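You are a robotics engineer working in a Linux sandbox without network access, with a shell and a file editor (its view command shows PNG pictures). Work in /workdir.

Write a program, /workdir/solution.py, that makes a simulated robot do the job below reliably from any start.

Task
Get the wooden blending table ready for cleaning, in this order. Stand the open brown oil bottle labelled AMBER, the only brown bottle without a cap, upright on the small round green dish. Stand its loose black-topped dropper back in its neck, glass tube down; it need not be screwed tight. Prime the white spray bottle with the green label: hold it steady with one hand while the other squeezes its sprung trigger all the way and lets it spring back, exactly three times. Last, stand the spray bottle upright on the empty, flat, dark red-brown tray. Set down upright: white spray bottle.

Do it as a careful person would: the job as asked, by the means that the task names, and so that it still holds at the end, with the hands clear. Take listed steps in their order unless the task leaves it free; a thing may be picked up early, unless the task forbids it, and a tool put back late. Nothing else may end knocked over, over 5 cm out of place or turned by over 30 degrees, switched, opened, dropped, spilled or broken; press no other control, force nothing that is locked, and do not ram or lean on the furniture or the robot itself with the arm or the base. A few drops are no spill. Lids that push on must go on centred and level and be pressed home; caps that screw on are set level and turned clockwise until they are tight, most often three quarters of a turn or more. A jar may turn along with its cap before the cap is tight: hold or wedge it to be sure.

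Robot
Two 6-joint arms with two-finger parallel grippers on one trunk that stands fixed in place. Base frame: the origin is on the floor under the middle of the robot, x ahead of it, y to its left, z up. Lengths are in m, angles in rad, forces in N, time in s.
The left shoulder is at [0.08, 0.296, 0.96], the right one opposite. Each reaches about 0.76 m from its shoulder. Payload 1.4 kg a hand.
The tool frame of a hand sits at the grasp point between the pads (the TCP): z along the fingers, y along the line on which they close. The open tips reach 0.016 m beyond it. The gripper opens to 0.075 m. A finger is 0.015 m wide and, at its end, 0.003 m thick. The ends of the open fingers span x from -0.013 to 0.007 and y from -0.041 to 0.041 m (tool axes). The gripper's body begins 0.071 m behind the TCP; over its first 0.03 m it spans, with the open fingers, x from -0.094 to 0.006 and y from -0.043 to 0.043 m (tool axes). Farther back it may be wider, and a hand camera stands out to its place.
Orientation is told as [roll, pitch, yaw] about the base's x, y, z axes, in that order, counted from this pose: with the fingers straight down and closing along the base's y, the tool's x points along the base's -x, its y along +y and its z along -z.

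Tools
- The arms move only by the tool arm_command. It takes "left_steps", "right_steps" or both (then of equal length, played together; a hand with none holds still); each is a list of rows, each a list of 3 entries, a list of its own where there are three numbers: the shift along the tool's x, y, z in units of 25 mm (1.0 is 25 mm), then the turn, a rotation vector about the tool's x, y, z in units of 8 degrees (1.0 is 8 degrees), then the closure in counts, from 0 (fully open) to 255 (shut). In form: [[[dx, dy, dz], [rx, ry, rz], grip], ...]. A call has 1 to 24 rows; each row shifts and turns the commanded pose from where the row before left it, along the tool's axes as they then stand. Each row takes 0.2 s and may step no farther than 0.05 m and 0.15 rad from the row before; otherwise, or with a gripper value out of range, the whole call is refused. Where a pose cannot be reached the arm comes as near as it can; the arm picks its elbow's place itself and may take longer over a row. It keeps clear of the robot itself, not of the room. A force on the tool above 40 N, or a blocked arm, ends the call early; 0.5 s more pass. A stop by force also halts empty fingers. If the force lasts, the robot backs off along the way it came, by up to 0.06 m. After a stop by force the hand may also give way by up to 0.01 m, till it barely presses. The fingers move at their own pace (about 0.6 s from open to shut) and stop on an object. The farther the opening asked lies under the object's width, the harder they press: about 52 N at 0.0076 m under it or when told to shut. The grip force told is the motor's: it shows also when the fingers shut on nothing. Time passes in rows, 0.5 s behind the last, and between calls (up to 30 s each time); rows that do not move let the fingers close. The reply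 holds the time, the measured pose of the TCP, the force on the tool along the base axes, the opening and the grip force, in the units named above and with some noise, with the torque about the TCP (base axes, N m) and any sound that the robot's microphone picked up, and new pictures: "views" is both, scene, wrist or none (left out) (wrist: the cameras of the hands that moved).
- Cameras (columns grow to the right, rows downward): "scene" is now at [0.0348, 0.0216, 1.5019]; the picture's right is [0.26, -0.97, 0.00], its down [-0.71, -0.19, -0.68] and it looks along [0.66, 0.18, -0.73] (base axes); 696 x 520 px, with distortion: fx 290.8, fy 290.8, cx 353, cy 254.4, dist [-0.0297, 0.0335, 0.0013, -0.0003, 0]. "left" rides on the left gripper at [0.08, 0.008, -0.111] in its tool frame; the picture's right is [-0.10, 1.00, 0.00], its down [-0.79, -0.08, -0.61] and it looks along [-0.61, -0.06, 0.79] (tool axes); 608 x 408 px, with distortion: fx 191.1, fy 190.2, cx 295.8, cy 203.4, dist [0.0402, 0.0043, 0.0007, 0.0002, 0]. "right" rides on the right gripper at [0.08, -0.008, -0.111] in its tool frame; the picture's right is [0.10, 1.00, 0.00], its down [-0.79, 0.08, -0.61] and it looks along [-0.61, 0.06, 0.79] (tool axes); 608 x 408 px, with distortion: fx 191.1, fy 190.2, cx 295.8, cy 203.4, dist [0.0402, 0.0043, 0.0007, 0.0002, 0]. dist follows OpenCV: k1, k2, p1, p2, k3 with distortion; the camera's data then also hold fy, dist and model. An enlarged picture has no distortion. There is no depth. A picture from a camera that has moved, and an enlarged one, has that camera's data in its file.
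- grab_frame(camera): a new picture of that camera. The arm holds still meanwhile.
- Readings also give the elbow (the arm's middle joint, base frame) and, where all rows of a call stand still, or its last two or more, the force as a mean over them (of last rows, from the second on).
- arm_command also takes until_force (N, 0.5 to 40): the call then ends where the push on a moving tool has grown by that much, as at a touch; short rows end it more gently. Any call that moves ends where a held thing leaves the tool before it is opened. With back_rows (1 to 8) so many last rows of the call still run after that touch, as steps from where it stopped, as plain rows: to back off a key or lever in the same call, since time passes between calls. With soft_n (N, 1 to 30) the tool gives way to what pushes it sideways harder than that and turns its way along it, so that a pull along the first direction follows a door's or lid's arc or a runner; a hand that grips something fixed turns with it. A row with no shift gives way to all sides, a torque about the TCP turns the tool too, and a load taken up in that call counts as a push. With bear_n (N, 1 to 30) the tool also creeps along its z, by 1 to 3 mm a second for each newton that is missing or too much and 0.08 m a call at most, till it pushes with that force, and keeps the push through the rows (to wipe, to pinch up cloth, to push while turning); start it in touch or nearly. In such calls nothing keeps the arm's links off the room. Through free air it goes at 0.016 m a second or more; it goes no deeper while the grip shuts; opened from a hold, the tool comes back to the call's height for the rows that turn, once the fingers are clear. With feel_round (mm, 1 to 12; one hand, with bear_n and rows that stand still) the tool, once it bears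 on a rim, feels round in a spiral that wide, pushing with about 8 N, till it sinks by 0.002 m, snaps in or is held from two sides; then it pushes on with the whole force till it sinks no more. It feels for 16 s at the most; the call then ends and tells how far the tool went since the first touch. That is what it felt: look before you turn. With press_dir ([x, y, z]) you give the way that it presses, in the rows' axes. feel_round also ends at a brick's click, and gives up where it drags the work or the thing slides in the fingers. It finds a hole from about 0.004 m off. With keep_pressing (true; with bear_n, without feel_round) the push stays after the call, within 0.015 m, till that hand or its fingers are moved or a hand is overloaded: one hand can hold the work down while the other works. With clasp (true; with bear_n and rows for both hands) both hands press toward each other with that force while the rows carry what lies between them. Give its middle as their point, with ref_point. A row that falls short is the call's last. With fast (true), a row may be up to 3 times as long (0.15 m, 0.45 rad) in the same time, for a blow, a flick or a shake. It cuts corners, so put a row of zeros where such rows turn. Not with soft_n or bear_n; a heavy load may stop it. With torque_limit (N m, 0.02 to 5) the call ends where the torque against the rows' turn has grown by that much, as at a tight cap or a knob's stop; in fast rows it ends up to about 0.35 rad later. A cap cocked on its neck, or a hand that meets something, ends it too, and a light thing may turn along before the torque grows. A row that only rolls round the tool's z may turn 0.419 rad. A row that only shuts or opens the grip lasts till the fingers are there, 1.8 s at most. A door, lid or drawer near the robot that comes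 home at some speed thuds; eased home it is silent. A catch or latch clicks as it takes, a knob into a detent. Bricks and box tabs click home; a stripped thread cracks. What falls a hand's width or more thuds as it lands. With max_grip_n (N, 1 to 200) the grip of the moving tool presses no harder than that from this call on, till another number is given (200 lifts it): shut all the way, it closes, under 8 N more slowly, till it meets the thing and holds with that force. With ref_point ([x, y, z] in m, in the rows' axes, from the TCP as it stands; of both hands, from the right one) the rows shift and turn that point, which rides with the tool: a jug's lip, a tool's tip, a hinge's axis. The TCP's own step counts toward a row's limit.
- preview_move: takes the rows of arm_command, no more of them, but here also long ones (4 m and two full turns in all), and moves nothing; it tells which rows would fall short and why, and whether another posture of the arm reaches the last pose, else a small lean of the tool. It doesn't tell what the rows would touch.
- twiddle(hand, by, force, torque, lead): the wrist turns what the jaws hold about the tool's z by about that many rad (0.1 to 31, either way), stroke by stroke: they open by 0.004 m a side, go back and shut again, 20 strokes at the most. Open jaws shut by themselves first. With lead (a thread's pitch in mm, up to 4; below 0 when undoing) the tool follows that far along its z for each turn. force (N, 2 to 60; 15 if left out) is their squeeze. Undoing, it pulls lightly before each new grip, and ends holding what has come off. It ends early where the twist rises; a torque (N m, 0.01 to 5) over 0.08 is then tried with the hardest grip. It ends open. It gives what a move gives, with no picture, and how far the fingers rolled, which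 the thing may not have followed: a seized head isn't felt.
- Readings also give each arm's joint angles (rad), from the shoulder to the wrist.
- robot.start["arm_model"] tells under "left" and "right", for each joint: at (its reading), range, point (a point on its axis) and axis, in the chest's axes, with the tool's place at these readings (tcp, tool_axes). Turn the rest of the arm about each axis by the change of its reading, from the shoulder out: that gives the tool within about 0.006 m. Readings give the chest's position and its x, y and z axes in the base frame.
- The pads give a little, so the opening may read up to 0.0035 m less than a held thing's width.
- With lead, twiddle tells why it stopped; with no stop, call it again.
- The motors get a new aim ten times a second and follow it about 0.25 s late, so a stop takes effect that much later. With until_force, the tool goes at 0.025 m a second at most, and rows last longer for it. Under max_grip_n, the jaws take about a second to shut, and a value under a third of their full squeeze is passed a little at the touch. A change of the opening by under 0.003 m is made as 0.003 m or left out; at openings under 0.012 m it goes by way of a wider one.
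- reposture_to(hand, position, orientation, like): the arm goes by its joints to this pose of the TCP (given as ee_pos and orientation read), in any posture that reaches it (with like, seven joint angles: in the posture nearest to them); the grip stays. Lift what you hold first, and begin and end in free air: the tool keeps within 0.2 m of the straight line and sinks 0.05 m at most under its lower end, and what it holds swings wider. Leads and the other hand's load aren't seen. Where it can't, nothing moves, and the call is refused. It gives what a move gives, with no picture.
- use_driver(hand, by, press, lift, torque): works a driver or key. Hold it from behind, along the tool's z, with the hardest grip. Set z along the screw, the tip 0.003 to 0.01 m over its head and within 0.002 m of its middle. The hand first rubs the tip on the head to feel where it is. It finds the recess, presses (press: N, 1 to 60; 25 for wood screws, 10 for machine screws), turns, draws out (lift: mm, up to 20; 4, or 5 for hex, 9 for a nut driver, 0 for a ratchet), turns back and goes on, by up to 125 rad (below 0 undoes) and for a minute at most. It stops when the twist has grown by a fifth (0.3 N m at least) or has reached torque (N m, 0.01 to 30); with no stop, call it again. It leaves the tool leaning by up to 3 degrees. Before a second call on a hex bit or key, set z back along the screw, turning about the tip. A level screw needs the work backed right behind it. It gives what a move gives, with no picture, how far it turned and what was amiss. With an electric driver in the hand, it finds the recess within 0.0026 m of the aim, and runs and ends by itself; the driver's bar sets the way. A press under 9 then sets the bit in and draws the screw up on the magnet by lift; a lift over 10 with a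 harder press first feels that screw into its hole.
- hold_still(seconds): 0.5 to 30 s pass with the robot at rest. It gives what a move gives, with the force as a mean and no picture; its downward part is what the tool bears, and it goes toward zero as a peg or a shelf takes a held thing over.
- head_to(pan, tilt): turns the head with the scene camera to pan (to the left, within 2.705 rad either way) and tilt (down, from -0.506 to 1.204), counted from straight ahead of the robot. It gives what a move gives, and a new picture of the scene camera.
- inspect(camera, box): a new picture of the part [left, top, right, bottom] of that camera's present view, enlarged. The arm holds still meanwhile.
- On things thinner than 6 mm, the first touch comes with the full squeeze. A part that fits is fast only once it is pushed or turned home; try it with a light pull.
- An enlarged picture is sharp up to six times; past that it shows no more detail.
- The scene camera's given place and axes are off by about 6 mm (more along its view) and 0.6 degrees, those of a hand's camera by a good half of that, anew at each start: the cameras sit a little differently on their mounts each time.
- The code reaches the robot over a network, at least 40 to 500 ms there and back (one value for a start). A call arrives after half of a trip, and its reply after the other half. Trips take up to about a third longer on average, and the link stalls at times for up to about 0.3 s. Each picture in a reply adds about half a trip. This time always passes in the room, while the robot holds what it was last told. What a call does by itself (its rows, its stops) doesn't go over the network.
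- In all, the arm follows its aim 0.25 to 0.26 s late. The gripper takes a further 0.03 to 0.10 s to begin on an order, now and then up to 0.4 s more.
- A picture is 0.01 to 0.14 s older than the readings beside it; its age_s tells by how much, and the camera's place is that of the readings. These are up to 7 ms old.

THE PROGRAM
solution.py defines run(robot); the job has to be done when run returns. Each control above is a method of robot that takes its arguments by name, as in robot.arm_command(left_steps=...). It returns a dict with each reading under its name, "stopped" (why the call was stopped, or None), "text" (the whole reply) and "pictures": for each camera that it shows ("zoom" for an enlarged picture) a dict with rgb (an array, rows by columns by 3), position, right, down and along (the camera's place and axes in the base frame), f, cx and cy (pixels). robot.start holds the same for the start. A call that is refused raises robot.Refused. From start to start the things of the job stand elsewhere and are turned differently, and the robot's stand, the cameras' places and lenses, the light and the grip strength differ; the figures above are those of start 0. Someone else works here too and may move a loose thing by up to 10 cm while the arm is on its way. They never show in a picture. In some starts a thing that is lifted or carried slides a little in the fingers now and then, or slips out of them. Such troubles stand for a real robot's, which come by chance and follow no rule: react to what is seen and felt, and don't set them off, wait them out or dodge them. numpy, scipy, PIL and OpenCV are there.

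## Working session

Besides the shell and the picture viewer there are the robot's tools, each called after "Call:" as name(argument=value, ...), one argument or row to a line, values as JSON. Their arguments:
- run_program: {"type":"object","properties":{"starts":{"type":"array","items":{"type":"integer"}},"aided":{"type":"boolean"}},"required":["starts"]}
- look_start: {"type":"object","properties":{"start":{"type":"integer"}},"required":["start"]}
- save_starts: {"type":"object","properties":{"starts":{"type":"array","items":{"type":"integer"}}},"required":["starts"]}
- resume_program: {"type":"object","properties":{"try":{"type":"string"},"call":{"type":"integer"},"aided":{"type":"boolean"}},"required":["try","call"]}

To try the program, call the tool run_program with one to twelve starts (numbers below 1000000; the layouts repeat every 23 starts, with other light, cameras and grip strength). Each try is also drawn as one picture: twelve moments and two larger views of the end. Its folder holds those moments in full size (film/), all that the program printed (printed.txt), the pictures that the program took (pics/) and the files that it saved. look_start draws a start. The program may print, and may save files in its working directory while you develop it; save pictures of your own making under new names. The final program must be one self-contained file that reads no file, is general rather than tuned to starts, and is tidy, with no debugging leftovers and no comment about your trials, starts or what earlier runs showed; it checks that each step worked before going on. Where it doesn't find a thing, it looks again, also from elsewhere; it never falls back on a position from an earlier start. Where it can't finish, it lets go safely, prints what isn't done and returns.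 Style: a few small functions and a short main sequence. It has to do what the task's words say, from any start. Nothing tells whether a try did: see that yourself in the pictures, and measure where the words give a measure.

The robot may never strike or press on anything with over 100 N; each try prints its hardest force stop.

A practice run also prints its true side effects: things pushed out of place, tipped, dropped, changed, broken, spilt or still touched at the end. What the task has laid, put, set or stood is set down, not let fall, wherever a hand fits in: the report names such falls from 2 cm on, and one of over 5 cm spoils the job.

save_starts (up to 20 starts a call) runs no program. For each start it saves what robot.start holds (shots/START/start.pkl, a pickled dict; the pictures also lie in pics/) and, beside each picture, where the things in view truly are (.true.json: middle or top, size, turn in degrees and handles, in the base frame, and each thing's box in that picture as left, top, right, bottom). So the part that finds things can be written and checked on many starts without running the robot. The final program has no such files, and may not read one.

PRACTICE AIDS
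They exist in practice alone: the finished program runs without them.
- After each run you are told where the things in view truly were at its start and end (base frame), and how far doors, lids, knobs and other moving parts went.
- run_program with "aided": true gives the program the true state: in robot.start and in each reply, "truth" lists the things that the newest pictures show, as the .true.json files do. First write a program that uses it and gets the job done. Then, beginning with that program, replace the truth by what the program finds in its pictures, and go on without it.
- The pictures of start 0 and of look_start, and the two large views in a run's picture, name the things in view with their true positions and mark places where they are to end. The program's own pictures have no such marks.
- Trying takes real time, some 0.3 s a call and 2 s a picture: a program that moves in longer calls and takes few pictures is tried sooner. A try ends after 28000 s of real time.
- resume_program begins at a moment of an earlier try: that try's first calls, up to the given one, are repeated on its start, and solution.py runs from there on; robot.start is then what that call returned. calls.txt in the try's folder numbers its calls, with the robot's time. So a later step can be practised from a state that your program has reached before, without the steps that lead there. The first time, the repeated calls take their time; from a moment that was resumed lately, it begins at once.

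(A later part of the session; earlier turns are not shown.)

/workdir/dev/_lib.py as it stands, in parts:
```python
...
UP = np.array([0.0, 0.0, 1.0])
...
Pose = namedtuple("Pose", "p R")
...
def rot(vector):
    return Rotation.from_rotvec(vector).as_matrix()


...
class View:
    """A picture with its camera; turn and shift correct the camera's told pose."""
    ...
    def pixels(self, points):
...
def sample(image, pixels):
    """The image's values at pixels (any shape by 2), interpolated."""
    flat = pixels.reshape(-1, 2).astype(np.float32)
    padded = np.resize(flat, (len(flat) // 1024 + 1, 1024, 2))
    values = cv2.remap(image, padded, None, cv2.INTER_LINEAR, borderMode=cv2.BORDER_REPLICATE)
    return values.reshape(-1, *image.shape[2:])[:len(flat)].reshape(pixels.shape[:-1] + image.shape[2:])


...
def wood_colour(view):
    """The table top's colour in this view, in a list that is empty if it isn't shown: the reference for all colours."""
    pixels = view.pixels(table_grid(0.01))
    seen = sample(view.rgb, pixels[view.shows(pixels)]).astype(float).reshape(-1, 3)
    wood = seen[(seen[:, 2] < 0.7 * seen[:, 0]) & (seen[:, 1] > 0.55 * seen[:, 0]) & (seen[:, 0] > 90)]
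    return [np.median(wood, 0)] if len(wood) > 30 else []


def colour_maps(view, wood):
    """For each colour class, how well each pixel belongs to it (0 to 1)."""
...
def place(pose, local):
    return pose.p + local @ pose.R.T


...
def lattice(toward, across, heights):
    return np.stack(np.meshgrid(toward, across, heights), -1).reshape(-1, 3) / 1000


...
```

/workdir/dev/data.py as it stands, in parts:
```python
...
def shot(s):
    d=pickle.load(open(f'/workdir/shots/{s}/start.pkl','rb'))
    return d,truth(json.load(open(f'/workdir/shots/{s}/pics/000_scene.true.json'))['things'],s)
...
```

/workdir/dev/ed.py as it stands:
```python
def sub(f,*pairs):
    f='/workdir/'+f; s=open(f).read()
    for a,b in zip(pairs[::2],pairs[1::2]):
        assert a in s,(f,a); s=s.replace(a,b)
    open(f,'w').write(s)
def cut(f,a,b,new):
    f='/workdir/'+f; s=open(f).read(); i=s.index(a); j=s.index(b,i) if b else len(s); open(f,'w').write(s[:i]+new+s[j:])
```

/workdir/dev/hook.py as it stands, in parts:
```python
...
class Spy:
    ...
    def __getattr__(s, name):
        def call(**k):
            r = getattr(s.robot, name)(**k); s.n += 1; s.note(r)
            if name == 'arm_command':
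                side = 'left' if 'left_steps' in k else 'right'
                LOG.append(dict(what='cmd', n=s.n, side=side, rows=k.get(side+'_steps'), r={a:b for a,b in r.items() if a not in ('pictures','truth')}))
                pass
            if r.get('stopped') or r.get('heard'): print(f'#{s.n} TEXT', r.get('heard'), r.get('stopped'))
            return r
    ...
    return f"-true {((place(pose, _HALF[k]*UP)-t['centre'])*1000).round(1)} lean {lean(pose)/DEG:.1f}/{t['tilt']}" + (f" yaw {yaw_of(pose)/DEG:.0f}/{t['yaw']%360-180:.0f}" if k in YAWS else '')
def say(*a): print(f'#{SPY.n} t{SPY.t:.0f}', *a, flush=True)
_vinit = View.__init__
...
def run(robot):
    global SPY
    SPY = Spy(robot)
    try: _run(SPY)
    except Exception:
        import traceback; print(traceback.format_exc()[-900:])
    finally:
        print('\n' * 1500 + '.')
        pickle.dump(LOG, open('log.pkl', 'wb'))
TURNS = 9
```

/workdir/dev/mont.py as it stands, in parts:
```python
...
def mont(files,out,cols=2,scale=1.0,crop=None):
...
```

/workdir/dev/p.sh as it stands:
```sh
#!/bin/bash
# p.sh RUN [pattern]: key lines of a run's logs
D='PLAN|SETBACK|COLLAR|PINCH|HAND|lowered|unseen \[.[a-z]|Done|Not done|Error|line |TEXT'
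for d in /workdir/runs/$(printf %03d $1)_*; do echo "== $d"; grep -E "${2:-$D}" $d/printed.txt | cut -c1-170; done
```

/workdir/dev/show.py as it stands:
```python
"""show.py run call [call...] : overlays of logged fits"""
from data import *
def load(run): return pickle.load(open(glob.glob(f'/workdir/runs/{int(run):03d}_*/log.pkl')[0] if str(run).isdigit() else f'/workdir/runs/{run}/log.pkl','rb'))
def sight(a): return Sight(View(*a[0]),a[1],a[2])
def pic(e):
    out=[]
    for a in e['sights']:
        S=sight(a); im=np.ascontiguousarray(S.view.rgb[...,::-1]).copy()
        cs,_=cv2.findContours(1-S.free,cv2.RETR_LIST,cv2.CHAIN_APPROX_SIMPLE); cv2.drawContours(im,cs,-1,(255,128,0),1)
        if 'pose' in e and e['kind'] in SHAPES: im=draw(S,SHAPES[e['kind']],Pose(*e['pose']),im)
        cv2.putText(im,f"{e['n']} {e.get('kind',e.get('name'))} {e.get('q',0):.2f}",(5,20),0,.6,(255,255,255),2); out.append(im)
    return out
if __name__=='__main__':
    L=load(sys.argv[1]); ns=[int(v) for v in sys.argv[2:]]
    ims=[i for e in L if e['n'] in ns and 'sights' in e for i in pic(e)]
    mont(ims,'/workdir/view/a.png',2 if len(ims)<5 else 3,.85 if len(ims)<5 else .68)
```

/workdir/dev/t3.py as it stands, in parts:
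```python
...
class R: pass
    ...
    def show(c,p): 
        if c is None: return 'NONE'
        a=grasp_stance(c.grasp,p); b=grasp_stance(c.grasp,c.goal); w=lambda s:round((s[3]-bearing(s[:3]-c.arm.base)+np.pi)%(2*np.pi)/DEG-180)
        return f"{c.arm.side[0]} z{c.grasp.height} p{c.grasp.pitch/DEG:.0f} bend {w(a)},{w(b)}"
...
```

Call:
run_program(
  starts=[0,1,2,3],
  aided=true,
)

```text
start 0: the program ran to its end; ended at 891 s after 628 calls; force stops 0; side effects: none; picture: runs/020_start0/film.png
truly, at the start (base frame, m): dropper bottle middle [0.741, 0.193, 0.977], turned -72.0 degrees; card dish middle [0.442, 0.272, 0.935], turned -78.0 degrees; dropper cap middle [0.57, 0.4, 0.985], turned -90.0 degrees; trigger bottle of glass cleaner middle [0.501, 0.116, 1.065], turned -165.0 degrees; card tray middle [0.483, -0.057, 0.936], turned 99.0 degrees; dropper bottle middle [0.712, 0.357, 0.977], turned -43.0 degrees
truly, at the end (base frame, m): dropper bottle middle [0.443, 0.273, 0.981], turned -64.0 degrees; card dish middle [0.442, 0.272, 0.935], turned -78.0 degrees; dropper cap middle [0.443, 0.273, 1.01], turned -106.0 degrees; trigger bottle of glass cleaner middle [0.467, -0.049, 1.071], turned -82.0 degrees; spray bottle trigger middle [0.462, -0.013, 1.161], turned to -0.0 degrees (shut 0.0, open 20.0); card tray middle [0.481, -0.056, 0.936], turned 98.0 degrees
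truly, parts that move: spray bottle trigger turns from 0 (shut) to 20 (open) degrees: -0 at the start, -0 to 20 on the way, -0 at the end; balance power switch turns from -10 (shut) to 10 (open) degrees: -10 at the start, -10 to -10 on the way, -10 at the end
.5] -true [ 1.6 -7.5 -5.7] lean 4.3/4 yaw 99/99
#615 t865   locate spray q0.73 -guess [-0.8  0.3  0.1] -true [ 0.6 -8.1 -6. ] lean 0.4/1 yaw 98/98
#615 t865   fit spray q0.85 -guess [-0.4  1.   0.2] -true [ 0.6 -7.8 -6. ] lean 0.5/1 yaw 98/98
#615 t865 lower from [ 1.4  1.5 14.9]
#617 t872 lowered to [-4.1  3.3  0. ]
#623 t885   locate spray q0.77 -guess [-5.9  1.8 -0. ] -true [-2.7 -8.4 -1.9] lean 0.1/0 yaw 98/98
#624 t885   locate dropper q0.66 -guess [-1.1 -2.5  0. ] -true [-3.1 -6.8 -0.8] lean 0.0/0
#625 t885   locate bottle q0.64 -guess [-0.8 -2.5  0. ] -true [-3.5 -7.2 -0.2] lean 0.0/0
#626 t885   locate dish q0.75 -guess [-0.5 -2.5 -0. ] -true [-3.7 -7.8  0.1] lean 0.0/0
#627 t885   locate tray q0.27 -guess [31.5 -3.9  0. ] -true [-160.   133.3    0. ] lean 0.0/0 yaw 90/-82
#628 t885   locate tray q0.51 -guess [ 7.3 24.2 -0. ] -true [ 282.3 -111.8   -0. ] lean 0.0/0 yaw 90/-82
#628 t885 SURVEY unseen [] gone [] edge 0.38 clutter 19
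Not done: stand the spray bottle on the tray




























































































































































































































































































































































































































































































































































































































































































































































































































































































































































































































































































































































































































































































































































































































































































































































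.

start 1: the program ran to its end; ended at 357 s after 291 calls; force stops 0; side effects: none; picture: runs/020_start1/film.png
truly, at the start (base frame, m): dropper bottle middle [0.639, 0.292, 0.977], turned 92.0 degrees; card dish middle [0.507, 0.285, 0.935], turned 94.0 degrees; dropper cap middle [0.57, 0.4, 0.985], turned -90.0 degrees; trigger bottle of glass cleaner middle [0.588, 0.124, 1.065], turned -8.0 degrees; spray bottle trigger middle [0.551, 0.13, 1.155], turned to -0.0 degrees (shut 0.0, open 20.0); card tray middle [0.56, -0.098, 0.936], turned 35.0 degrees; dropper bottle middle [0.712, 0.357, 0.977], turned -43.0 degrees; dropper cap middle [0.712, 0.357, 1.004], turned -43.0 degrees; dropper bottle middle [0.718, 0.406, 0.977], turned -133.0 degrees; dropper cap middle [0.718, 0.406, 1.004], turned -133.0 degrees; dropper bottle middle [0.718, 0.459, 0.977], turned 72.0 degrees
truly, at the end (base frame, m): dropper bottle middle [0.509, 0.287, 0.981], turned 80.0 degrees; card dish middle [0.507, 0.285, 0.935], turned 94.0 degrees; dropper cap middle [0.509, 0.287, 1.01], turned -87.0 degrees; trigger bottle of glass cleaner middle [0.556, -0.098, 1.071], turned -131.0 degrees; spray bottle trigger middle [0.58, -0.07, 1.161], turned to -0.0 degrees (shut 0.0, open 20.0); card tray middle [0.56, -0.098, 0.936], turned 35.0 degrees
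truly, parts that move: spray bottle trigger turns from 0 (shut) to 20 (open) degrees: -0 at the start, -0 to 20 on the way, -0 at the end
ray q0.78 -guess [ 0.3 -1.2  0. ] -true [-1.1  0.2 -0.5] lean 0.2/1 yaw 45/46
#276 t333 REL est [ -0.7  -1.  150.3] err [-1.7 -1.  -0.7]
#276 t333 lower from [-1.2 -1.2 17.3]
#279 t341 lowered to [-1.9 -2.6  0. ]
#281 t341   locate spray q0.64 -guess [-1.7  0.7  0.1] -true [-0.8 -0.1  0.6] lean 0.9/1 yaw 45/47
#281 t341   fit spray q0.76 -guess [-2.5  1.6 -0. ] -true [-1.   0.2  0.5] lean 0.8/1 yaw 45/47
#281 t341 REL est [ -3.7  -1.1 135.3] err [-1.7 -1.1  0.3]
#287 t353   locate spray q0.83 -guess [-3.2 -3.8 -0. ] -true [ 1.3 -2.5 -1.8] lean 0.1/0 yaw 48/49
#288 t353   locate dropper q0.77 -guess [ 0.4 -1.6  0. ] -true [ 3.1 -1.7 -0.9] lean 0.0/0
#289 t353   locate bottle q0.54 -guess [ 0.4 -1.7  0. ] -true [ 2.6 -2.1 -0.3] lean 0.0/0
#290 t353   locate dish q0.94 -guess [ 0.3 -1.6 -0. ] -true [ 2.5 -2.7 -0. ] lean 0.0/0
#291 t353   locate tray q0.42 -guess [-0.5 -1.2  0. ] -true [ 0.1 -0.   0.2] lean 0.1/0 yaw 36/-145
#291 t353 SURVEY unseen [] gone [] edge 0.385 clutter 18
Done.















































































































































































































































































































































































































































































































































































































































































































































































































































































































































































































































































































































































































































































































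












































































































































































































































.

start 2: the program ran to its end; ended at 647 s after 565 calls; force stops 0; side effects: none; picture: runs/020_start2/film.png
truly, at the start (base frame, m): dropper bottle middle [0.593, 0.134, 0.977], turned 99.0 degrees; card dish middle [0.44, 0.108, 0.935], turned 85.0 degrees; dropper cap middle [0.57, 0.3, 0.985], turned -90.0 degrees; trigger bottle of glass cleaner middle [0.465, 0.011, 1.065], turned -11.0 degrees; spray bottle trigger middle [0.429, 0.018, 1.155], turned to -0.0 degrees (shut 0.0, open 20.0); card tray middle [0.621, -0.106, 0.936], turned 91.0 degrees; dropper bottle middle [0.712, 0.257, 0.977], turned -43.0 degrees; dropper bottle middle [0.718, 0.306, 0.977], turned -133.0 degrees; dropper bottle middle [0.718, 0.359, 0.977], turned 72.0 degrees; dropper bottle middle [0.677, 0.501, 0.977], turned -126.0 degrees; dropper cap middle [0.712, 0.257, 1.004], turned -43.0 degrees; dropper cap middle [0.718, 0.306, 1.004], turned -133.0 degrees; dropper cap middle [0.718, 0.359, 1.004], turned 72.0 degrees; blotter stand middle [0.74, -0.25, 0.95], turned -90.0 degrees; dropper cap middle [0.677, 0.501, 1.004], turned -126.0 degrees
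truly, at the end (base frame, m): dropper bottle middle [0.443, 0.107, 0.981], turned 86.0 degrees; card dish middle [0.44, 0.108, 0.935], turned 85.0 degrees; dropper cap middle [0.443, 0.107, 1.01], turned -140.0 degrees; trigger bottle of glass cleaner middle [0.45, -0.211, 1.065], turned -91.0 degrees; spray bottle trigger middle [0.45, -0.175, 1.155], turned to -0.0 degrees (shut 0.0, open 20.0); card tray middle [0.621, -0.106, 0.936], turned 91.0 degrees
truly, parts that move: spray bottle trigger turns from 0 (shut) to 20 (open) degrees: -0 at the start, -0 to 20 on the way, -0 at the end
aw 88/89
#557 t642   locate dropper q0.73 -guess [-0.2 -0.4  0. ] -true [ 6.3  2.6 -0.7] lean 0.0/0
#558 t642   locate bottle q0.41 -guess [-2.6 -0.8  0. ] -true [ 1.1  1.3 -0.1] lean 0.0/0
#559 t642   locate dish q0.93 -guess [-0.2 -0.3  0. ] -true [2.2 1.4 0.4] lean 0.1/0
#560 t642   locate tray q0.48 -guess [ 33.6 -28.5   0. ] -true [ 4.8 -0.9 -0. ] lean 0.0/0 yaw 91/-89
#561 t642   locate tray q0.49 -guess [ -2.2 -10.9   0. ] -true [ 4.8 -0.9  0. ] lean 0.0/0 yaw 92/-89
#562 t642   locate tray q0.42 -guess [ 9.6 -9.   0. ] -true [ 152.6 -147.     0. ] lean 0.0/0 yaw 90/-89
#563 t642   locate tray q0.49 -guess [29.6 21.   0. ] -true [ 4.6 -1.   0. ] lean 0.0/0 yaw 91/-89
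#564 t642   locate tray q0.48 -guess [-14.5  33.1   0. ] -true [ 4.5 -0.9  0. ] lean 0.0/0 yaw 92/-89
#565 t642   locate tray q0.32 -guess [  9.3 -49.7   0. ] -true [4.3 4.3 0. ] lean 0.0/0 yaw 91/-89
#565 t642 SURVEY unseen ['tray'] gone ['tray'] edge 0.385 clutter 24
Not done: stand the spray bottle on the tray




























































































































































































































































































































































































































































































































































































































































































































































































































































































































































































































































































































































































































































































































































































































































































































































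.

start 3: the program ran to its end; ended at 606 s after 474 calls; force stops 0; side effects: none; picture: runs/020_start3/film.png
truly, at the start (base frame, m): dropper bottle middle [0.599, 0.249, 0.977], turned -165.0 degrees; card dish middle [0.517, 0.355, 0.935], turned -138.0 degrees; trigger bottle of glass cleaner middle [0.409, 0.195, 1.065], turned 136.0 degrees; spray bottle trigger middle [0.435, 0.17, 1.155], turned to -0.0 degrees (shut 0.0, open 20.0); card tray middle [0.584, -0.074, 0.936], turned 96.0 degrees; dropper cap middle [0.662, 0.407, 1.004], turned -43.0 degrees; dropper bottle middle [0.662, 0.407, 0.977], turned -43.0 degrees; dropper cap middle [0.668, 0.456, 1.004], turned -133.0 degrees; dropper bottle middle [0.668, 0.456, 0.977], turned -133.0 degrees; dropper cap middle [0.668, 0.509, 1.004], turned 72.0 degrees; dropper bottle middle [0.668, 0.509, 0.977], turned 72.0 degrees
truly, at the end (base frame, m): dropper bottle middle [0.528, 0.351, 0.981], turned -146.0 degrees; card dish middle [0.517, 0.355, 0.935], turned -138.0 degrees; dropper cap middle [0.528, 0.351, 1.01], turned -111.0 degrees; trigger bottle of glass cleaner middle [0.587, -0.064, 1.071], turned 99.0 degrees; spray bottle trigger middle [0.592, -0.1, 1.161], turned to -0.0 degrees (shut 0.0, open 20.0); card tray middle [0.596, -0.062, 0.936], turned 100.0 degrees; dropper cap middle [0.662, 0.407, 1.004], turned -43.0 degrees
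truly, parts that move: spray bottle trigger turns from 0 (shut) to 20 (open) degrees: -0 at the start, -0 to 20 on the way, -0 at the end; balance power switch turns from -10 (shut) to 10 (open) degrees: -10 at the start, -10 to -10 on the way, -10 at the end; balance tare button slides from 0 (shut) to 3 (open) mm: -0 at the start, -0 to -0 on the way, -0 at the end
602   locate tray q0.23 -guess [19.4 71.   0. ] -true [ 75.4 677.    0. ] lean 0.0/0 yaw 102/-80
te
    pose, quality = fit([sight], shape, Pose(guess.p, start.R), spread, start)
                    ~~~^^^^^^^^^^^^^^^^^^^^^^^^^^^^^^^^^^^^^^^^^^^^^^^^^^^^^^^
  File "solution.py", line 1358, in fit
    pose, q = _fit(sights, shape, guess, spread, start, lines)
              ~~~~^^^^^^^^^^^^^^^^^^^^^^^^^^^^^^^^^^^^^^^^^^^^
  File "solution.py", line 362, in fit
    found = [(sight, edges(sight, shape, pose_of(x), width)) for sight in sights]
                     ~~~~~^^^^^^^^^^^^^^^^^^^^^^^^^^^^^^^^^
  File "solution.py", line 309, in edges
    for colour, local, pixels, normals in outline(sight.view, shape, pose):
                                          ~~~~~~~^^^^^^^^^^^^^^^^^^^^^^^^^
  File "solution.py", line 275, in outline
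    local = corners[k] + share * (np.roll(corners, -1, 0) - corners)[k]
            ~~~~~~~^^^
IndexError: index 50 is out of bounds for axis 0 with size 50





























































































































































































































































































































































































































































































































































































































































































































































































































































































































































































































































































































































































































































































































































































































































































































































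.
```

```bash
cd /workdir && dev/p.sh 20 'PLAN|SETBACK|COLLAR|HAND|unseen \[.[a-z]|Done|Not done|TEXT' | awk '!/TEXT click/' | cut -c1-120; for s in 0 1 2 3; do grep -c "TEXT click" runs/020_start$s/printed.txt; grep PINCH runs/020_start$s/printed.txt | head -2; done
```

```text
== /workdir/runs/020_start0
#12 t10 SURVEY unseen ['bottle'] gone ['bottle'] edge 0.38 clutter 17
#12 t10 PLAN spray -> None left z0.188 p0 h-30->-30 [0.495 0.108] [ 0.45 -0.21]
#18 t26 HAND left shift [-5.2 -4.9 -3. ] turn [ 0.5 -0.4  0.1]
#66 t97 PLAN bottle -> dish left z0.056 p20 h350->360 [0.739 0.188] [0.44  0.266]
#72 t110 HAND left shift [-5.3 -2.9 -2.7] turn [ 0.3  0.  -0.2]
#92 t138 HAND left shift [-12.6  -5.7  -1.3] turn [ 0.8 -0.5 -0.1]
#116 t162 PLAN dropper -> bottle left z0.076 p35 h10->-10 [0.565 0.393] [0.44  0.267]
#121 t171 HAND left shift [-10.9  -5.4   0.5] turn [ 0.6 -0.1 -0.3]
#137 t195 HAND left shift [-8.  -3.6 -4.1] turn [ 0.4 -0.4 -0. ]
#170 t227 SETBACK the tube missed the neck
#181 t237 HAND left shift [-6.  -3.4 -3.3] turn [ 0.6 -0.3 -0. ]
#207 t261 COLLAR False true [-1. -1. 38.] 18 0
#220 t276 COLLAR True true [ 0.  0. 29.] 0 0
#234 t295 HAND right shift [-17.7  -2.9  -0.6] turn [ 1.5 -1.   0.1]
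#247 t316 HAND left shift [-6.7 -0.6 -3.1] turn [ 0.3  0.2 -0.1]
#281 t362 PLAN spray -> tray right z0.188 p0 h-15->63 [ 0.453 -0.209] [ 0.475 -0.061]
#287 t375 HAND right shift [-14.1   1.    0.4] turn [ 1.  -0.9  1.1]
#336 t442 PLAN spray -> tray left z0.065 p20 h273->8 [ 0.475 -0.061] [ 0.499 -0.077]
#342 t457 HAND left shift [-1.4  0.7 -4. ] turn [ 0.3  0.  -0.2]
#380 t512 SETBACK the spray bottle is not in the middle of the tray
#400 t544 SETBACK the tray has been moved
#429 t582 PLAN spray -> tray left z0.065 p20 h279->8 [ 0.47  -0.059] [ 0.498 -0.078]
#435 t596 HAND left shift [-2.6  0.8 -3.5] turn [ 0.4  0.  -0. ]
#484 t667 PLAN spray -> tray left z0.065 p20 h11->277 [ 0.488 -0.076] [ 0.477 -0.059]
#490 t681 HAND left shift [-11.9  -3.4 -11.9] turn [ 0.9 -0.2  0.7]
#538 t751 PLAN spray -> tray left z0.065 p20 h278->8 [ 0.47  -0.059] [ 0.496 -0.077]
#544 t765 HAND left shift [-4.2  1.4 -4.4] turn [ 0.4 -0.  -0.1]
#584 t822 SETBACK the spray bottle is not in the middle of the tray
Not done: stand the spray bottle on the tray
== /workdir/runs/020_start1
#8 t9 PLAN bottle -> dish left z0.056 p35 h10->-0 [0.641 0.29 ] [0.508 0.282]
#14 t20 HAND left shift [-2.9 -9.8  1.5] turn [-0.7 -0.7 -2. ]
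#32 t42 HAND left shift [ -5.  -11.2   2.9] turn [-0.7 -0.5 -1.8]
#52 t60 PLAN dropper -> bottle left z0.076 p35 h350->340 [0.571 0.397] [0.51  0.283]
#57 t68 HAND left shift [ -7.5 -10.5   2.4] turn [-1.4 -0.2 -2.1]
#74 t91 HAND left shift [-5.1 -9.5  0. ] turn [-1.3 -0.2 -1.8]
#113 t122 COLLAR False true [ 1.  0. 38.] 18 0
#124 t134 COLLAR True true [ 0.  0. 29.] 0 0
#133 t144 PLAN spray -> None left z0.065 p20 h351->330 [0.592 0.124] [0.455 0.12 ]
#139 t155 HAND left shift [-8.2 -8.4 -1.7] turn [-1.  -0.7 -2.1]
#188 t216 HAND left shift [-9.2 -6.8 -2.7] turn [-1.3 -0.8 -1.5]
#200 t234 HAND right shift [ 8.  -9.2  1.1] turn [-1.9  0.5  2.1]
#230 t272 PLAN spray -> tray right z0.188 p0 h90->-15 [0.458 0.122] [ 0.561 -0.097]
#236 t284 HAND right shift [ 4.9 -8.1  1.9] turn [-1.9  0.2  2.6]
Done.
== /workdir/runs/020_start2
#12 t9 SURVEY unseen ['tray'] gone ['tray'] edge 0.385 clutter 25
#12 t9 PLAN spray -> None left z0.065 p20 h348->300 [0.473 0.013] [ 0.455 -0.18 ]
#18 t22 HAND left shift [-10.6   5.2   2. ] turn [ 1.6 -2.  -2.8]
#65 t74 SURVEY unseen ['tray'] gone ['tray'] edge 0.385 clutter 25
#69 t86 PLAN bottle -> dish left z0.056 p35 h340->330 [0.599 0.136] [0.443 0.109]
#74 t91 HAND left shift [-6.2  8.7  4.1] turn [ 0.5 -2.7 -1.3]
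#87 t106 HAND left shift [-10.    6.8   4.2] turn [ 0.5 -3.  -1.2]
#114 t127 SURVEY unseen ['tray'] gone ['tray'] edge 0.385 clutter 24
#114 t127 PLAN dropper -> bottle left z0.076 p35 h20->-30 [0.575 0.304] [0.448 0.109]
#119 t136 HAND left shift [-16.1   8.3   9.4] turn [ 1.8 -2.1 -2.3]
#138 t161 HAND left shift [-7.7  7.2  1. ] turn [ 0.5 -3.2 -1. ]
#158 t175 COLLAR True true [ 0.  0. 29.] 0 0
#171 t184 SURVEY unseen ['tray'] gone ['tray'] edge 0.385 clutter 27
#177 t197 HAND left shift [-5.7  6.1 -1.7] turn [ 0.1 -2.9 -0.3]
#191 t214 HAND right shift [ 11.4 -10.3  -1.2] turn [-1.4  1.5  0.8]
#229 t254 SURVEY unseen ['tray'] gone ['tray'] edge 0.385 clutter 24
#242 t272 PLAN spray -> None right z0.188 p0 h46->15 [ 0.46  -0.184] [ 0.455 -0.21 ]
#247 t281 HAND right shift [11.4 -7.2 -1.7] turn [-1.3  0.7  1.7]
#291 t326 SURVEY unseen ['tray'] gone ['tray'] edge 0.385 clutter 24
#304 t344 PLAN spray -> None right z0.188 p0 h13->15 [ 0.449 -0.213] [ 0.455 -0.21 ]
#309 t358 HAND right shift [12.5 -9.2 -1.7] turn [-1.5  1.8 -0.7]
#355 t401 SURVEY unseen ['tray'] gone ['tray'] edge 0.385 clutter 25
#367 t420 PLAN spray -> None right z0.188 p0 h13->15 [ 0.453 -0.213] [ 0.455 -0.21 ]
#372 t434 HAND right shift [12.5 -8.9 -0.2] turn [-1.5  2.  -0.5]
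#416 t480 PLAN spray -> tray right z0.188 p0 h13->17 [ 0.458 -0.215] [ 0.627 -0.106]
#421 t487 HAND right shift [13.5 -8.7 -0.7] turn [-1.4  1.9 -0.5]
#444 t515 SETBACK the tray has been moved
#456 t521 SURVEY unseen ['tray'] gone ['tray', 'spray'] edge 0.385 clutter 23
#463 t535 SETBACK the tray has been moved
#475 t541 SURVEY unseen ['tray'] gone ['tray', 'spray'] edge 0.385 clutter 23
#483 t549 SURVEY unseen ['tray'] gone ['tray', 'spray'] edge 0.385 clutter 23
#504 t569 SURVEY unseen ['tray'] gone ['tray'] edge 0.385 clutter 25
#516 t587 PLAN spray -> None right z0.188 p0 h10->15 [ 0.46  -0.221] [ 0.455 -0.21 ]
#521 t601 HAND right shift [ 11.4 -10.   -1.4] turn [-1.6  1.9 -0.8]
#565 t642 SURVEY unseen ['tray'] gone ['tray'] edge 0.385 clutter 24
Not done: stand the spray bottle on the tray
== /workdir/runs/020_start3
#12 t9 SURVEY unseen ['bottle'] gone ['bottle'] edge 0.335 clutter 18
#12 t9 PLAN spray -> None left z0.188 p0 h-14->-45 [0.405 0.195] [ 0.495 -0.21 ]
#18 t23 HAND left shift [ 4.6 -2.2  6.3] turn [ 0.6 -0.9  0.4]
#62 t86 PLAN bottle -> dish left z0.056 p35 h350->370 [0.597 0.246] [0.515 0.351]
#67 t96 HAND left shift [-1.7  0.9 -0.8] turn [0.4 0.1 0.1]
#84 t117 HAND left shift [-3.2 -1.1  0.9] turn [0.9 0.2 0.3]
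#105 t138 PLAN dropper -> bottle left z0.076 p40 h-0->-10 [0.518 0.447] [0.52  0.355]
#110 t146 HAND left shift [-4.4  2.1 -1.1] turn [ 0.6 -0.3 -0.4]
#123 t165 HAND left shift [-1.3  2.9 -3. ] turn [ 0.4 -0.2 -0.2]
#147 t184 COLLAR True true [ 0.  0. 29.] 0 0
#162 t206 HAND left shift [-4.   4.2 -2.9] turn [-0.2  0.5  0.2]
#176 t224 HAND right shift [ 1.5  6.2 -3.6] turn [-0.   1.7 -2.9]
#208 t265 PLAN spray -> tray left z0.188 p0 h-44->-54 [ 0.498 -0.211] [ 0.578 -0.073]
#214 t279 HAND left shift [-4.4  2.2 -3.8] turn [0.3 0.4 1. ]
#239 t310 SETBACK the tray has been moved
#249 t316 SURVEY unseen ['tray'] gone ['tray', 'spray'] edge 0.33 clutter 19
#257 t326 SURVEY unseen ['tray'] gone ['tray', 'spray'] edge 0.33 clutter 19
#281 t363 PLAN spray -> tray left z0.188 p0 h-47->-52 [ 0.495 -0.21 ] [ 0.589 -0.063]
#287 t376 HAND left shift [-3.1  3.1 -3.6] turn [0.1 0.4 0.9]
#312 t408 SETBACK the tray has been moved
#322 t414 SURVEY unseen ['tray'] gone ['tray', 'spray'] edge 0.335 clutter 18
#330 t424 SURVEY unseen ['tray'] gone ['tray', 'spray'] edge 0.335 clutter 18
#353 t458 PLAN spray -> tray left z0.188 p0 h-35->-36 [ 0.495 -0.208] [ 0.591 -0.063]
#359 t472 HAND left shift [-0.1  0.3 -4. ] turn [0.5 0.1 1.4]
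#409 t529 SURVEY unseen ['tray'] gone ['tray'] edge 0.335 clutter 18
#441 t573 SETBACK the tray is not to be seen
#451 t574 SURVEY unseen ['tray'] gone ['tray'] edge 0.335 clutter 19
3
#257 t330 PINCH 0.0518 20.0 [0.46, -0.21, 1.066] 2 -166.0
#259 t332 PINCH 0.0745 -0.0 [0.459, -0.209, 1.066] 2 -165.0
3
#206 t242 PINCH 0.0513 20.0 [0.454, 0.123, 1.065] 0 -31.0
#208 t244 PINCH 0.0751 -0.0 [0.455, 0.123, 1.065] 1 -30.0
3
#201 t224 PINCH 0.0518 20.0 [0.454, -0.181, 1.065] 0 -59.0
#203 t226 PINCH 0.0747 -0.0 [0.455, -0.182, 1.066] 1 -58.0
3
#184 t234 PINCH 0.0517 20.0 [0.504, -0.215, 1.065] 1 106.0
#186 t236 PINCH 0.0745 -0.0 [0.504, -0.215, 1.065] 1 106.0
```

```bash
cd /workdir && python - <<'E'
import sys; sys.path.insert(0,'dev')
from ed import *
sub('dev/hook.py',"def say(*a): print(f'#{SPY.n} t{SPY.t:.0f}', *a, flush=True)","OUT = open('log.txt', 'w')\ndef say(*a): print(f'#{SPY.n} t{SPY.t:.0f}', *a, flush=True, file=OUT)",
"print(f'#{s.n} TEXT', r.get('heard'), r.get('stopped'))","say('TEXT', r.get('heard'), r.get('stopped'))",
"        print('\\n' * 1500 + '.')\n","")
sub('dev/p.sh','$d/printed.txt','$(ls $d/log.txt $d/printed.txt 2>/dev/null | head -1)',"D='PLAN|SETBACK|COLLAR|PINCH|HAND|lowered|unseen \\[.[a-z]|Done|Not done|Error|line |TEXT'","D='PLAN|SETBACK|COLLAR|unseen \\[.[a-z]|Error|TEXT [^c]'")
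sub('dev/show.py',"def load(run): return pickle.load(open(glob.glob(f'/workdir/runs/{int(run):03d}_*/log.pkl')[0] if str(run).isdigit() else f'/workdir/runs/{run}/log.pkl','rb'))",
"def load(run):\n    r,_,s=str(run).partition('.')\n    return pickle.load(open(glob.glob(f'/workdir/runs/{int(r):03d}_start{s or \"*\"}/log.pkl')[0],'rb'))")
E
for s in 0 1 2 3; do grep "locate tray" runs/020_start$s/printed.txt | head -5; done; du -sh runs; df -h /workdir | tail -1
```

```text
#12 t10   locate tray q0.57 -guess [-11.9  -7.4   0. ] -true [-6.9 -6.4  0. ] lean 0.0/0 yaw 99/-81
#66 t97   locate tray q0.60 -guess [-1.2  2.7  0. ] -true [-6.1 -4.7  0. ] lean 0.0/0 yaw -82/-82
#116 t162   locate tray q0.62 -guess [-1.2  0.1  0. ] -true [-7.3 -4.7  0.1] lean 0.0/0 yaw -81/-82
#229 t286   locate tray q0.58 -guess [-0.4 -0.3 -0. ] -true [-7.6 -4.9  0.1] lean 0.0/0 yaw -82/-82
#281 t362   locate tray q0.57 -guess [ 1.5  0.4 -0. ] -true [-6.1 -4.5  0. ] lean 0.0/0 yaw -82/-82
#8 t9   locate tray q0.60 -guess [-4.6  1.7  0. ] -true [-0.6 -0.3  0. ] lean 0.0/0 yaw 35/-145
#52 t60   locate tray q0.60 -guess [-0.2  0.3  0. ] -true [-0.8  0.   0.1] lean 0.0/0 yaw 35/-145
#133 t144   locate tray q0.58 -guess [1.4 0.7 0. ] -true [0.6 0.8 0.1] lean 0.0/0 yaw 35/-145
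#183 t208   locate tray q0.53 -guess [ 3.  -1.6  0. ] -true [ 3.6 -0.8  0.2] lean 0.0/0 yaw 35/-145
#230 t272   locate tray q0.59 -guess [-3.  2.  0.] -true [0.7 1.2 0.2] lean 0.0/0 yaw 35/-145
#8 t9   locate tray q0.50 -guess [  4.8 -13.3   0. ] -true [3.8 0.7 0. ] lean 0.0/0 yaw 92/-89
#9 t9   locate tray q0.39 -guess [-17.4  -4.1  -0. ] -true [ 129.6 -162.1   -0. ] lean 0.0/0 yaw 90/-89
#10 t9   locate tray q0.48 -guess [-7.6 30.8  0. ] -true [3.4 0.8 0. ] lean 0.0/0 yaw 91/-89
#11 t9   locate tray q0.29 -guess [ 4.2 10.7  0. ] -true [-268.8  748.7    0. ] lean 0.0/0 yaw 67/-89
#12 t9   locate tray q0.39 -guess [-13.3  43.9  -0. ] -true [ 129.7 -162.1   -0. ] lean 0.0/0 yaw 90/-89
#12 t9   locate tray q0.50 -guess [-0.2 -8.6  0.1] -true [-4.2  1.4  0.1] lean 0.0/0 yaw 96/-84
#62 t86   locate tray q0.52 -guess [-0.7 -0.8  0. ] -true [-5.   0.5  0.1] lean 0.0/0 yaw -85/-84
#105 t138   locate tray q0.53 -guess [-0.6  2.   0.1] -true [-5.6  2.5  0.2] lean 0.0/0 yaw -84/-84
#156 t194   locate tray q0.51 -guess [ 1.9 -0.4  0.1] -true [-3.7  2.2  0.2] lean 0.0/0 yaw -84/-84
#208 t265   locate tray q0.54 -guess [-2.7 -1.6  0.1] -true [-6.3  0.6  0.3] lean 0.1/0 yaw -84/-84
1.9G	runs
/dev/vda        252G  3.4G   78G   5% /
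```

```bash
cd /workdir && cat > dev/sh2.py <<'E'
"""sh2.py RUN.START:call ... overlays across runs"""
from show import *
ims=[]
for a in sys.argv[1:]:
    r,ns=a.split(':'); L=load(r)
    for n in ns.split(','):
        es=[e for e in L if e['n']==int(n) and 'sights' in e]
        if es: ims+=pic(es[-1])
mont(ims,'/workdir/view/a.png',2 if len(ims)<5 else 3,.85 if len(ims)<5 else .62)
E
grep -A2 -B2 "has been moved" runs/020_start[023]/printed.txt | grep "locate tray" ; grep "locate tray" runs/020_start0/printed.txt | sed -n 6,12p; python dev/sh2.py 20.0:12,335,336 20.2:8,9,444 20.3:239,408,409
```

```text
runs/020_start0/printed.txt-#400 t544   locate tray q0.02 -guess [0. 0. 0.] -true [46.1 22.   0. ] lean 0.0/0 yaw 90/-82
runs/020_start0/printed.txt-#405 t550   locate tray q0.58 -guess [-50.3 -25.3  -0. ] -true [-4.1 -3.3  0. ] lean 0.0/0 yaw 98/-82
runs/020_start2/printed.txt-#444 t515   locate tray q0.15 -guess [-1.5 -0.6  0. ] -true [ 4.8 -0.9  0.1] lean 0.0/0 yaw 90/-89
runs/020_start2/printed.txt-#451 t521   locate tray q0.33 -guess [-8.  -1.6  0. ] -true [-1.7 -2.   0.1] lean 0.0/0 yaw 92/-89
runs/020_start2/printed.txt-#452 t521   locate tray q0.06 -guess [0. 0. 0.] -true [  55. -146.    0.] lean 0.0/0 yaw 160/-89
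runs/020_start2/printed.txt-#463 t535   locate tray q0.23 -guess [0.6 0.2 0. ] -true [ 3.9 -1.6  0. ] lean 0.0/0 yaw 92/-89
runs/020_start2/printed.txt-#470 t541   locate tray q0.30 -guess [-5.1 -0.6  0. ] -true [-1.8 -2.3  0. ] lean 0.0/0 yaw 91/-89
runs/020_start2/printed.txt-#471 t541   locate tray q0.47 -guess [-44.5 -27.9  -0. ] -true [   2.5 -177.9   -0. ] lean 0.0/0 yaw 0/-89
runs/020_start3/printed.txt-#239 t310   locate tray q0.19 -guess [6.2 6.8 0. ] -true [-10.2  -1.6   0.3] lean 0.1/0 yaw -85/-81
runs/020_start3/printed.txt-#244 t316   locate tray q0.27 -guess [4.  7.6 0. ] -true [-12.3  -0.8   0.3] lean 0.1/0 yaw -90/-81
runs/020_start3/printed.txt-#245 t316   locate tray q0.07 -guess [0. 0. 0.] -true [-266.  381.    0.] lean 0.0/0 yaw 20/-81
runs/020_start3/printed.txt-#312 t408   locate tray q0.28 -guess [1.7 1.1 0. ] -true [-4.   2.2  0. ] lean 0.0/0 yaw 99/-81
runs/020_start3/printed.txt-#317 t414   locate tray q0.30 -guess [-2.2  1.7  0. ] -true [-7.9  2.7  0. ] lean 0.0/0 yaw 99/-81
runs/020_start3/printed.txt-#318 t414   locate tray q0.23 -guess [-1.3 28.1 -0. ] -true [-272.3  404.1   -0. ] lean 0.0/0 yaw 26/-81
#309 t410   locate tray q0.54 -guess [ 0.6  0.2 -0. ] -true [-5.5 -4.4  0. ] lean 0.0/0 yaw -82/-82
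#336 t442   locate tray q0.75 -guess [ 23.7 -16.3   0. ] -true [ 17.6 -20.8   0. ] lean 0.0/0 yaw 8/-82
#393 t529   locate tray q0.52 -guess [28.6 42.8  0. ] -true [46.1 22.   0. ] lean 0.0/0 yaw 90/-82
#400 t544   locate tray q0.02 -guess [0. 0. 0.] -true [46.1 22.   0. ] lean 0.0/0 yaw 90/-82
#405 t550   locate tray q0.58 -guess [-50.3 -25.3  -0. ] -true [-4.1 -3.3  0. ] lean 0.0/0 yaw 98/-82
#407 t553   locate tray q0.53 -guess [ 0.1  0.1 -0. ] -true [-4.1 -3.2  0. ] lean 0.0/0 yaw 98/-82
#429 t582   locate tray q0.78 -guess [ 21.4 -18.4   0. ] -true [ 17.3 -21.7   0. ] lean 0.0/0 yaw -172/-82
```

View /workdir/view/a.png

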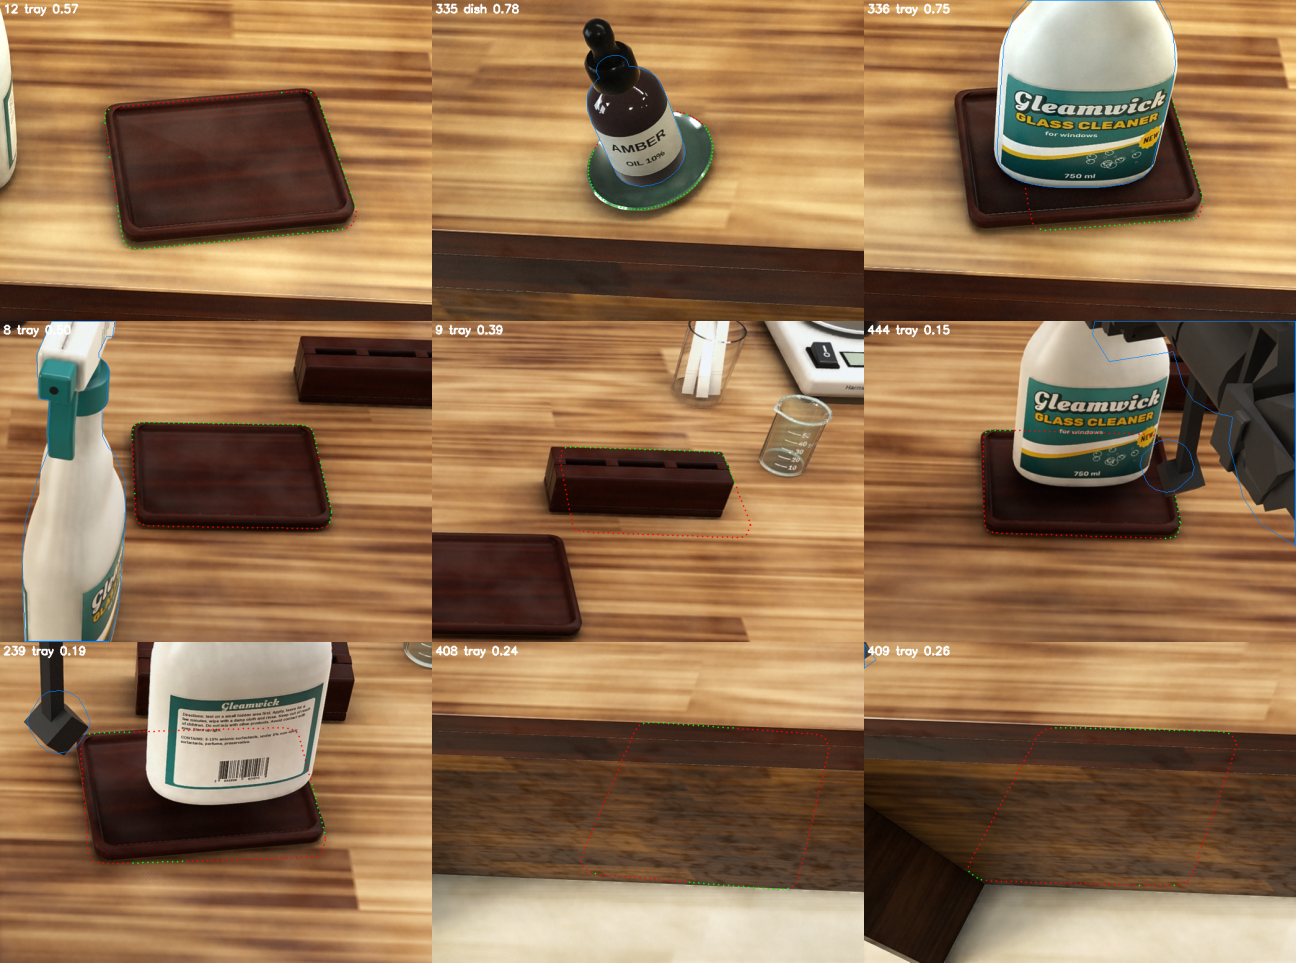

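```bash
cd /workdir && cat dev/calib.py | head -40; python - <<'E'
import sys; sys.path.insert(0,'/workdir/dev')
from show import *
for s in range(23):
    d,T=shot(s); V=View(d['pictures']['scene']); M=colour_maps(V,wood_colour(V)[0])
    p,yaw=T['tray']; P=Pose(p,rot(UP*yaw))
    pts=place(P,lattice(range(-55,56,10),range(-35,36,10),4)); v=sample(M['rgb'],V.pixels(pts))+.02
    print(s,np.percentile(v,50,0).round(2),np.percentile(v,90,0).round(2))
E
```

```text
from show import *
def calib(make,p0,views,prior=3.,tilt=.01):
    """views: list of (sight,pose). params in mm"""
    p=np.array(p0,float); poses=[v[1] for v in views]
    for width in (6,4,3,2,2,2):
        sh=make(p); E=[]
        for (S,_),g in zip(views,poses):
            local,hit,n,sure=edges(S,sh,g,width)
            allp=np.vstack([c for _,c in sh]); 
            # displacement of each outline point per parameter: nearest vertices
            D=[]
            idx=np.argsort(np.linalg.norm(local[:,None]-allp,axis=2),1)[:,:1][:,0]
            for i in range(len(p)):
                q=p.copy(); q[i]+=1; D.append((np.vstack([c for _,c in make(q)])-allp)[idx])
            E.append((local,hit,n,sure,np.array(D)))
        def res(x):
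            out=[(p+x[:len(p)]-p0)/prior]
            for k,((S,_),g,(local,hit,n,sure,D)) in enumerate(zip(views,poses,E)):
                y=x[len(p)+6*k:][:6]; P=Pose(g.p+y[:3]/1000,rot(y[3:]/100)@g.R)
                out+= [sure*((S.view.pixels(place(P,local+np.tensordot(x[:len(p)],D,1)))-hit)*n).sum(1)/2, y[:3]/20, (y[3:]/100+rotvec(g.R@views[k][1].R.T))/tilt]
            return np.hstack(out)
        x=least_squares(res,np.zeros(len(p)+6*len(views)),loss='soft_l1',f_scale=.5).x
        poses=[Pose(g.p+x[len(p)+6*k:][:3]/1000,rot(x[len(p)+6*k+3:][:3]/100)@g.R) for k,g in enumerate(poses)]; p=p+x[:len(p)]
    return p,poses
def bottle(p):
    R,Rl,zl,zh,r1,r2,r3,r4,rn,rf=p
    return [("pale", turned((Rl, zl), (Rl, zh))),("dark", turned((rf, 0), (R, 2.5), (R, zl))),
      ("dark", turned((R, zh), (R, 62), (r1, 67), (r2, 72), (r3, 76), (r4, 79))),("dark", turned((rn, 79), (rn, 93)))]
if __name__=='__main__':
    from prof import rectify
    L=load(8); V=[]; p0=[22.2,22.5,14,54.5,21.3,18.8,15,10.5,8.8,20]; SHAPES['bottle']=bottle(p0)
    for e in L:
        if e['n'] in (4,12,20,24,28,33) and 'kind' in e:
            S=sight(e['sights'][0]); V.append((S,locate(S,'bottle',Pose(*e['guess']),.03,up=.015 if e['n']>4 else .0003)[0]))
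    p,poses=calib(bottle,p0,V,tilt=.03); print(p)
    for P,v in zip(poses,V): print(P.p,(P.p-v[1].p)*1000,lean(P)/DEG)
    mont([draw(v[0],bottle(p),P)[20:400,200:480] for P,v in zip(poses,V)],'/workdir/view/a.png',3,1.5)
0 [0.38 0.22 0.19] [0.44 0.27 0.23]
1 [0.37 0.21 0.17] [0.42 0.26 0.21]
2 [0.37 0.2  0.17] [0.42 0.24 0.2 ]
3 [0.36 0.19 0.16] [0.41 0.23 0.19]
4 [0.45 0.27 0.24] [0.49 0.31 0.28]
5 [0.46 0.25 0.21] [0.51 0.29 0.25]
6 [0.46 0.27 0.23] [0.54 0.31 0.27]
7 [0.39 0.23 0.19] [0.42 0.26 0.22]
8 [0.46 0.36 0.33] [1.3  1.34 1.36]
9 [0.4  0.21 0.18] [0.45 0.25 0.21]
10 [0.46 0.24 0.2 ] [0.52 0.29 0.25]
11 [0.52 0.31 0.27] [0.59 0.36 0.31]
12 [0.4  0.29 0.26] [0.44 0.36 0.33]
13 [0.37 0.2  0.16] [0.43 0.24 0.21]
14 [0.47 0.31 0.28] [0.51 0.34 0.31]
15 [0.44 0.24 0.19] [0.49 0.28 0.24]
16 [0.43 0.27 0.23] [0.48 0.31 0.27]
17 [0.49 0.44 0.41] [1.53 1.53 1.48]
18 [0.42 0.24 0.2 ] [0.46 0.27 0.23]
19 [0.39 0.22 0.18] [0.46 0.27 0.23]
20 [0.41 0.27 0.24] [0.44 0.29 0.26]
21 [0.42 0.24 0.2 ] [0.47 0.27 0.23]
22 [0.35 0.32 0.29] [1.41 1.36 1.25]
```

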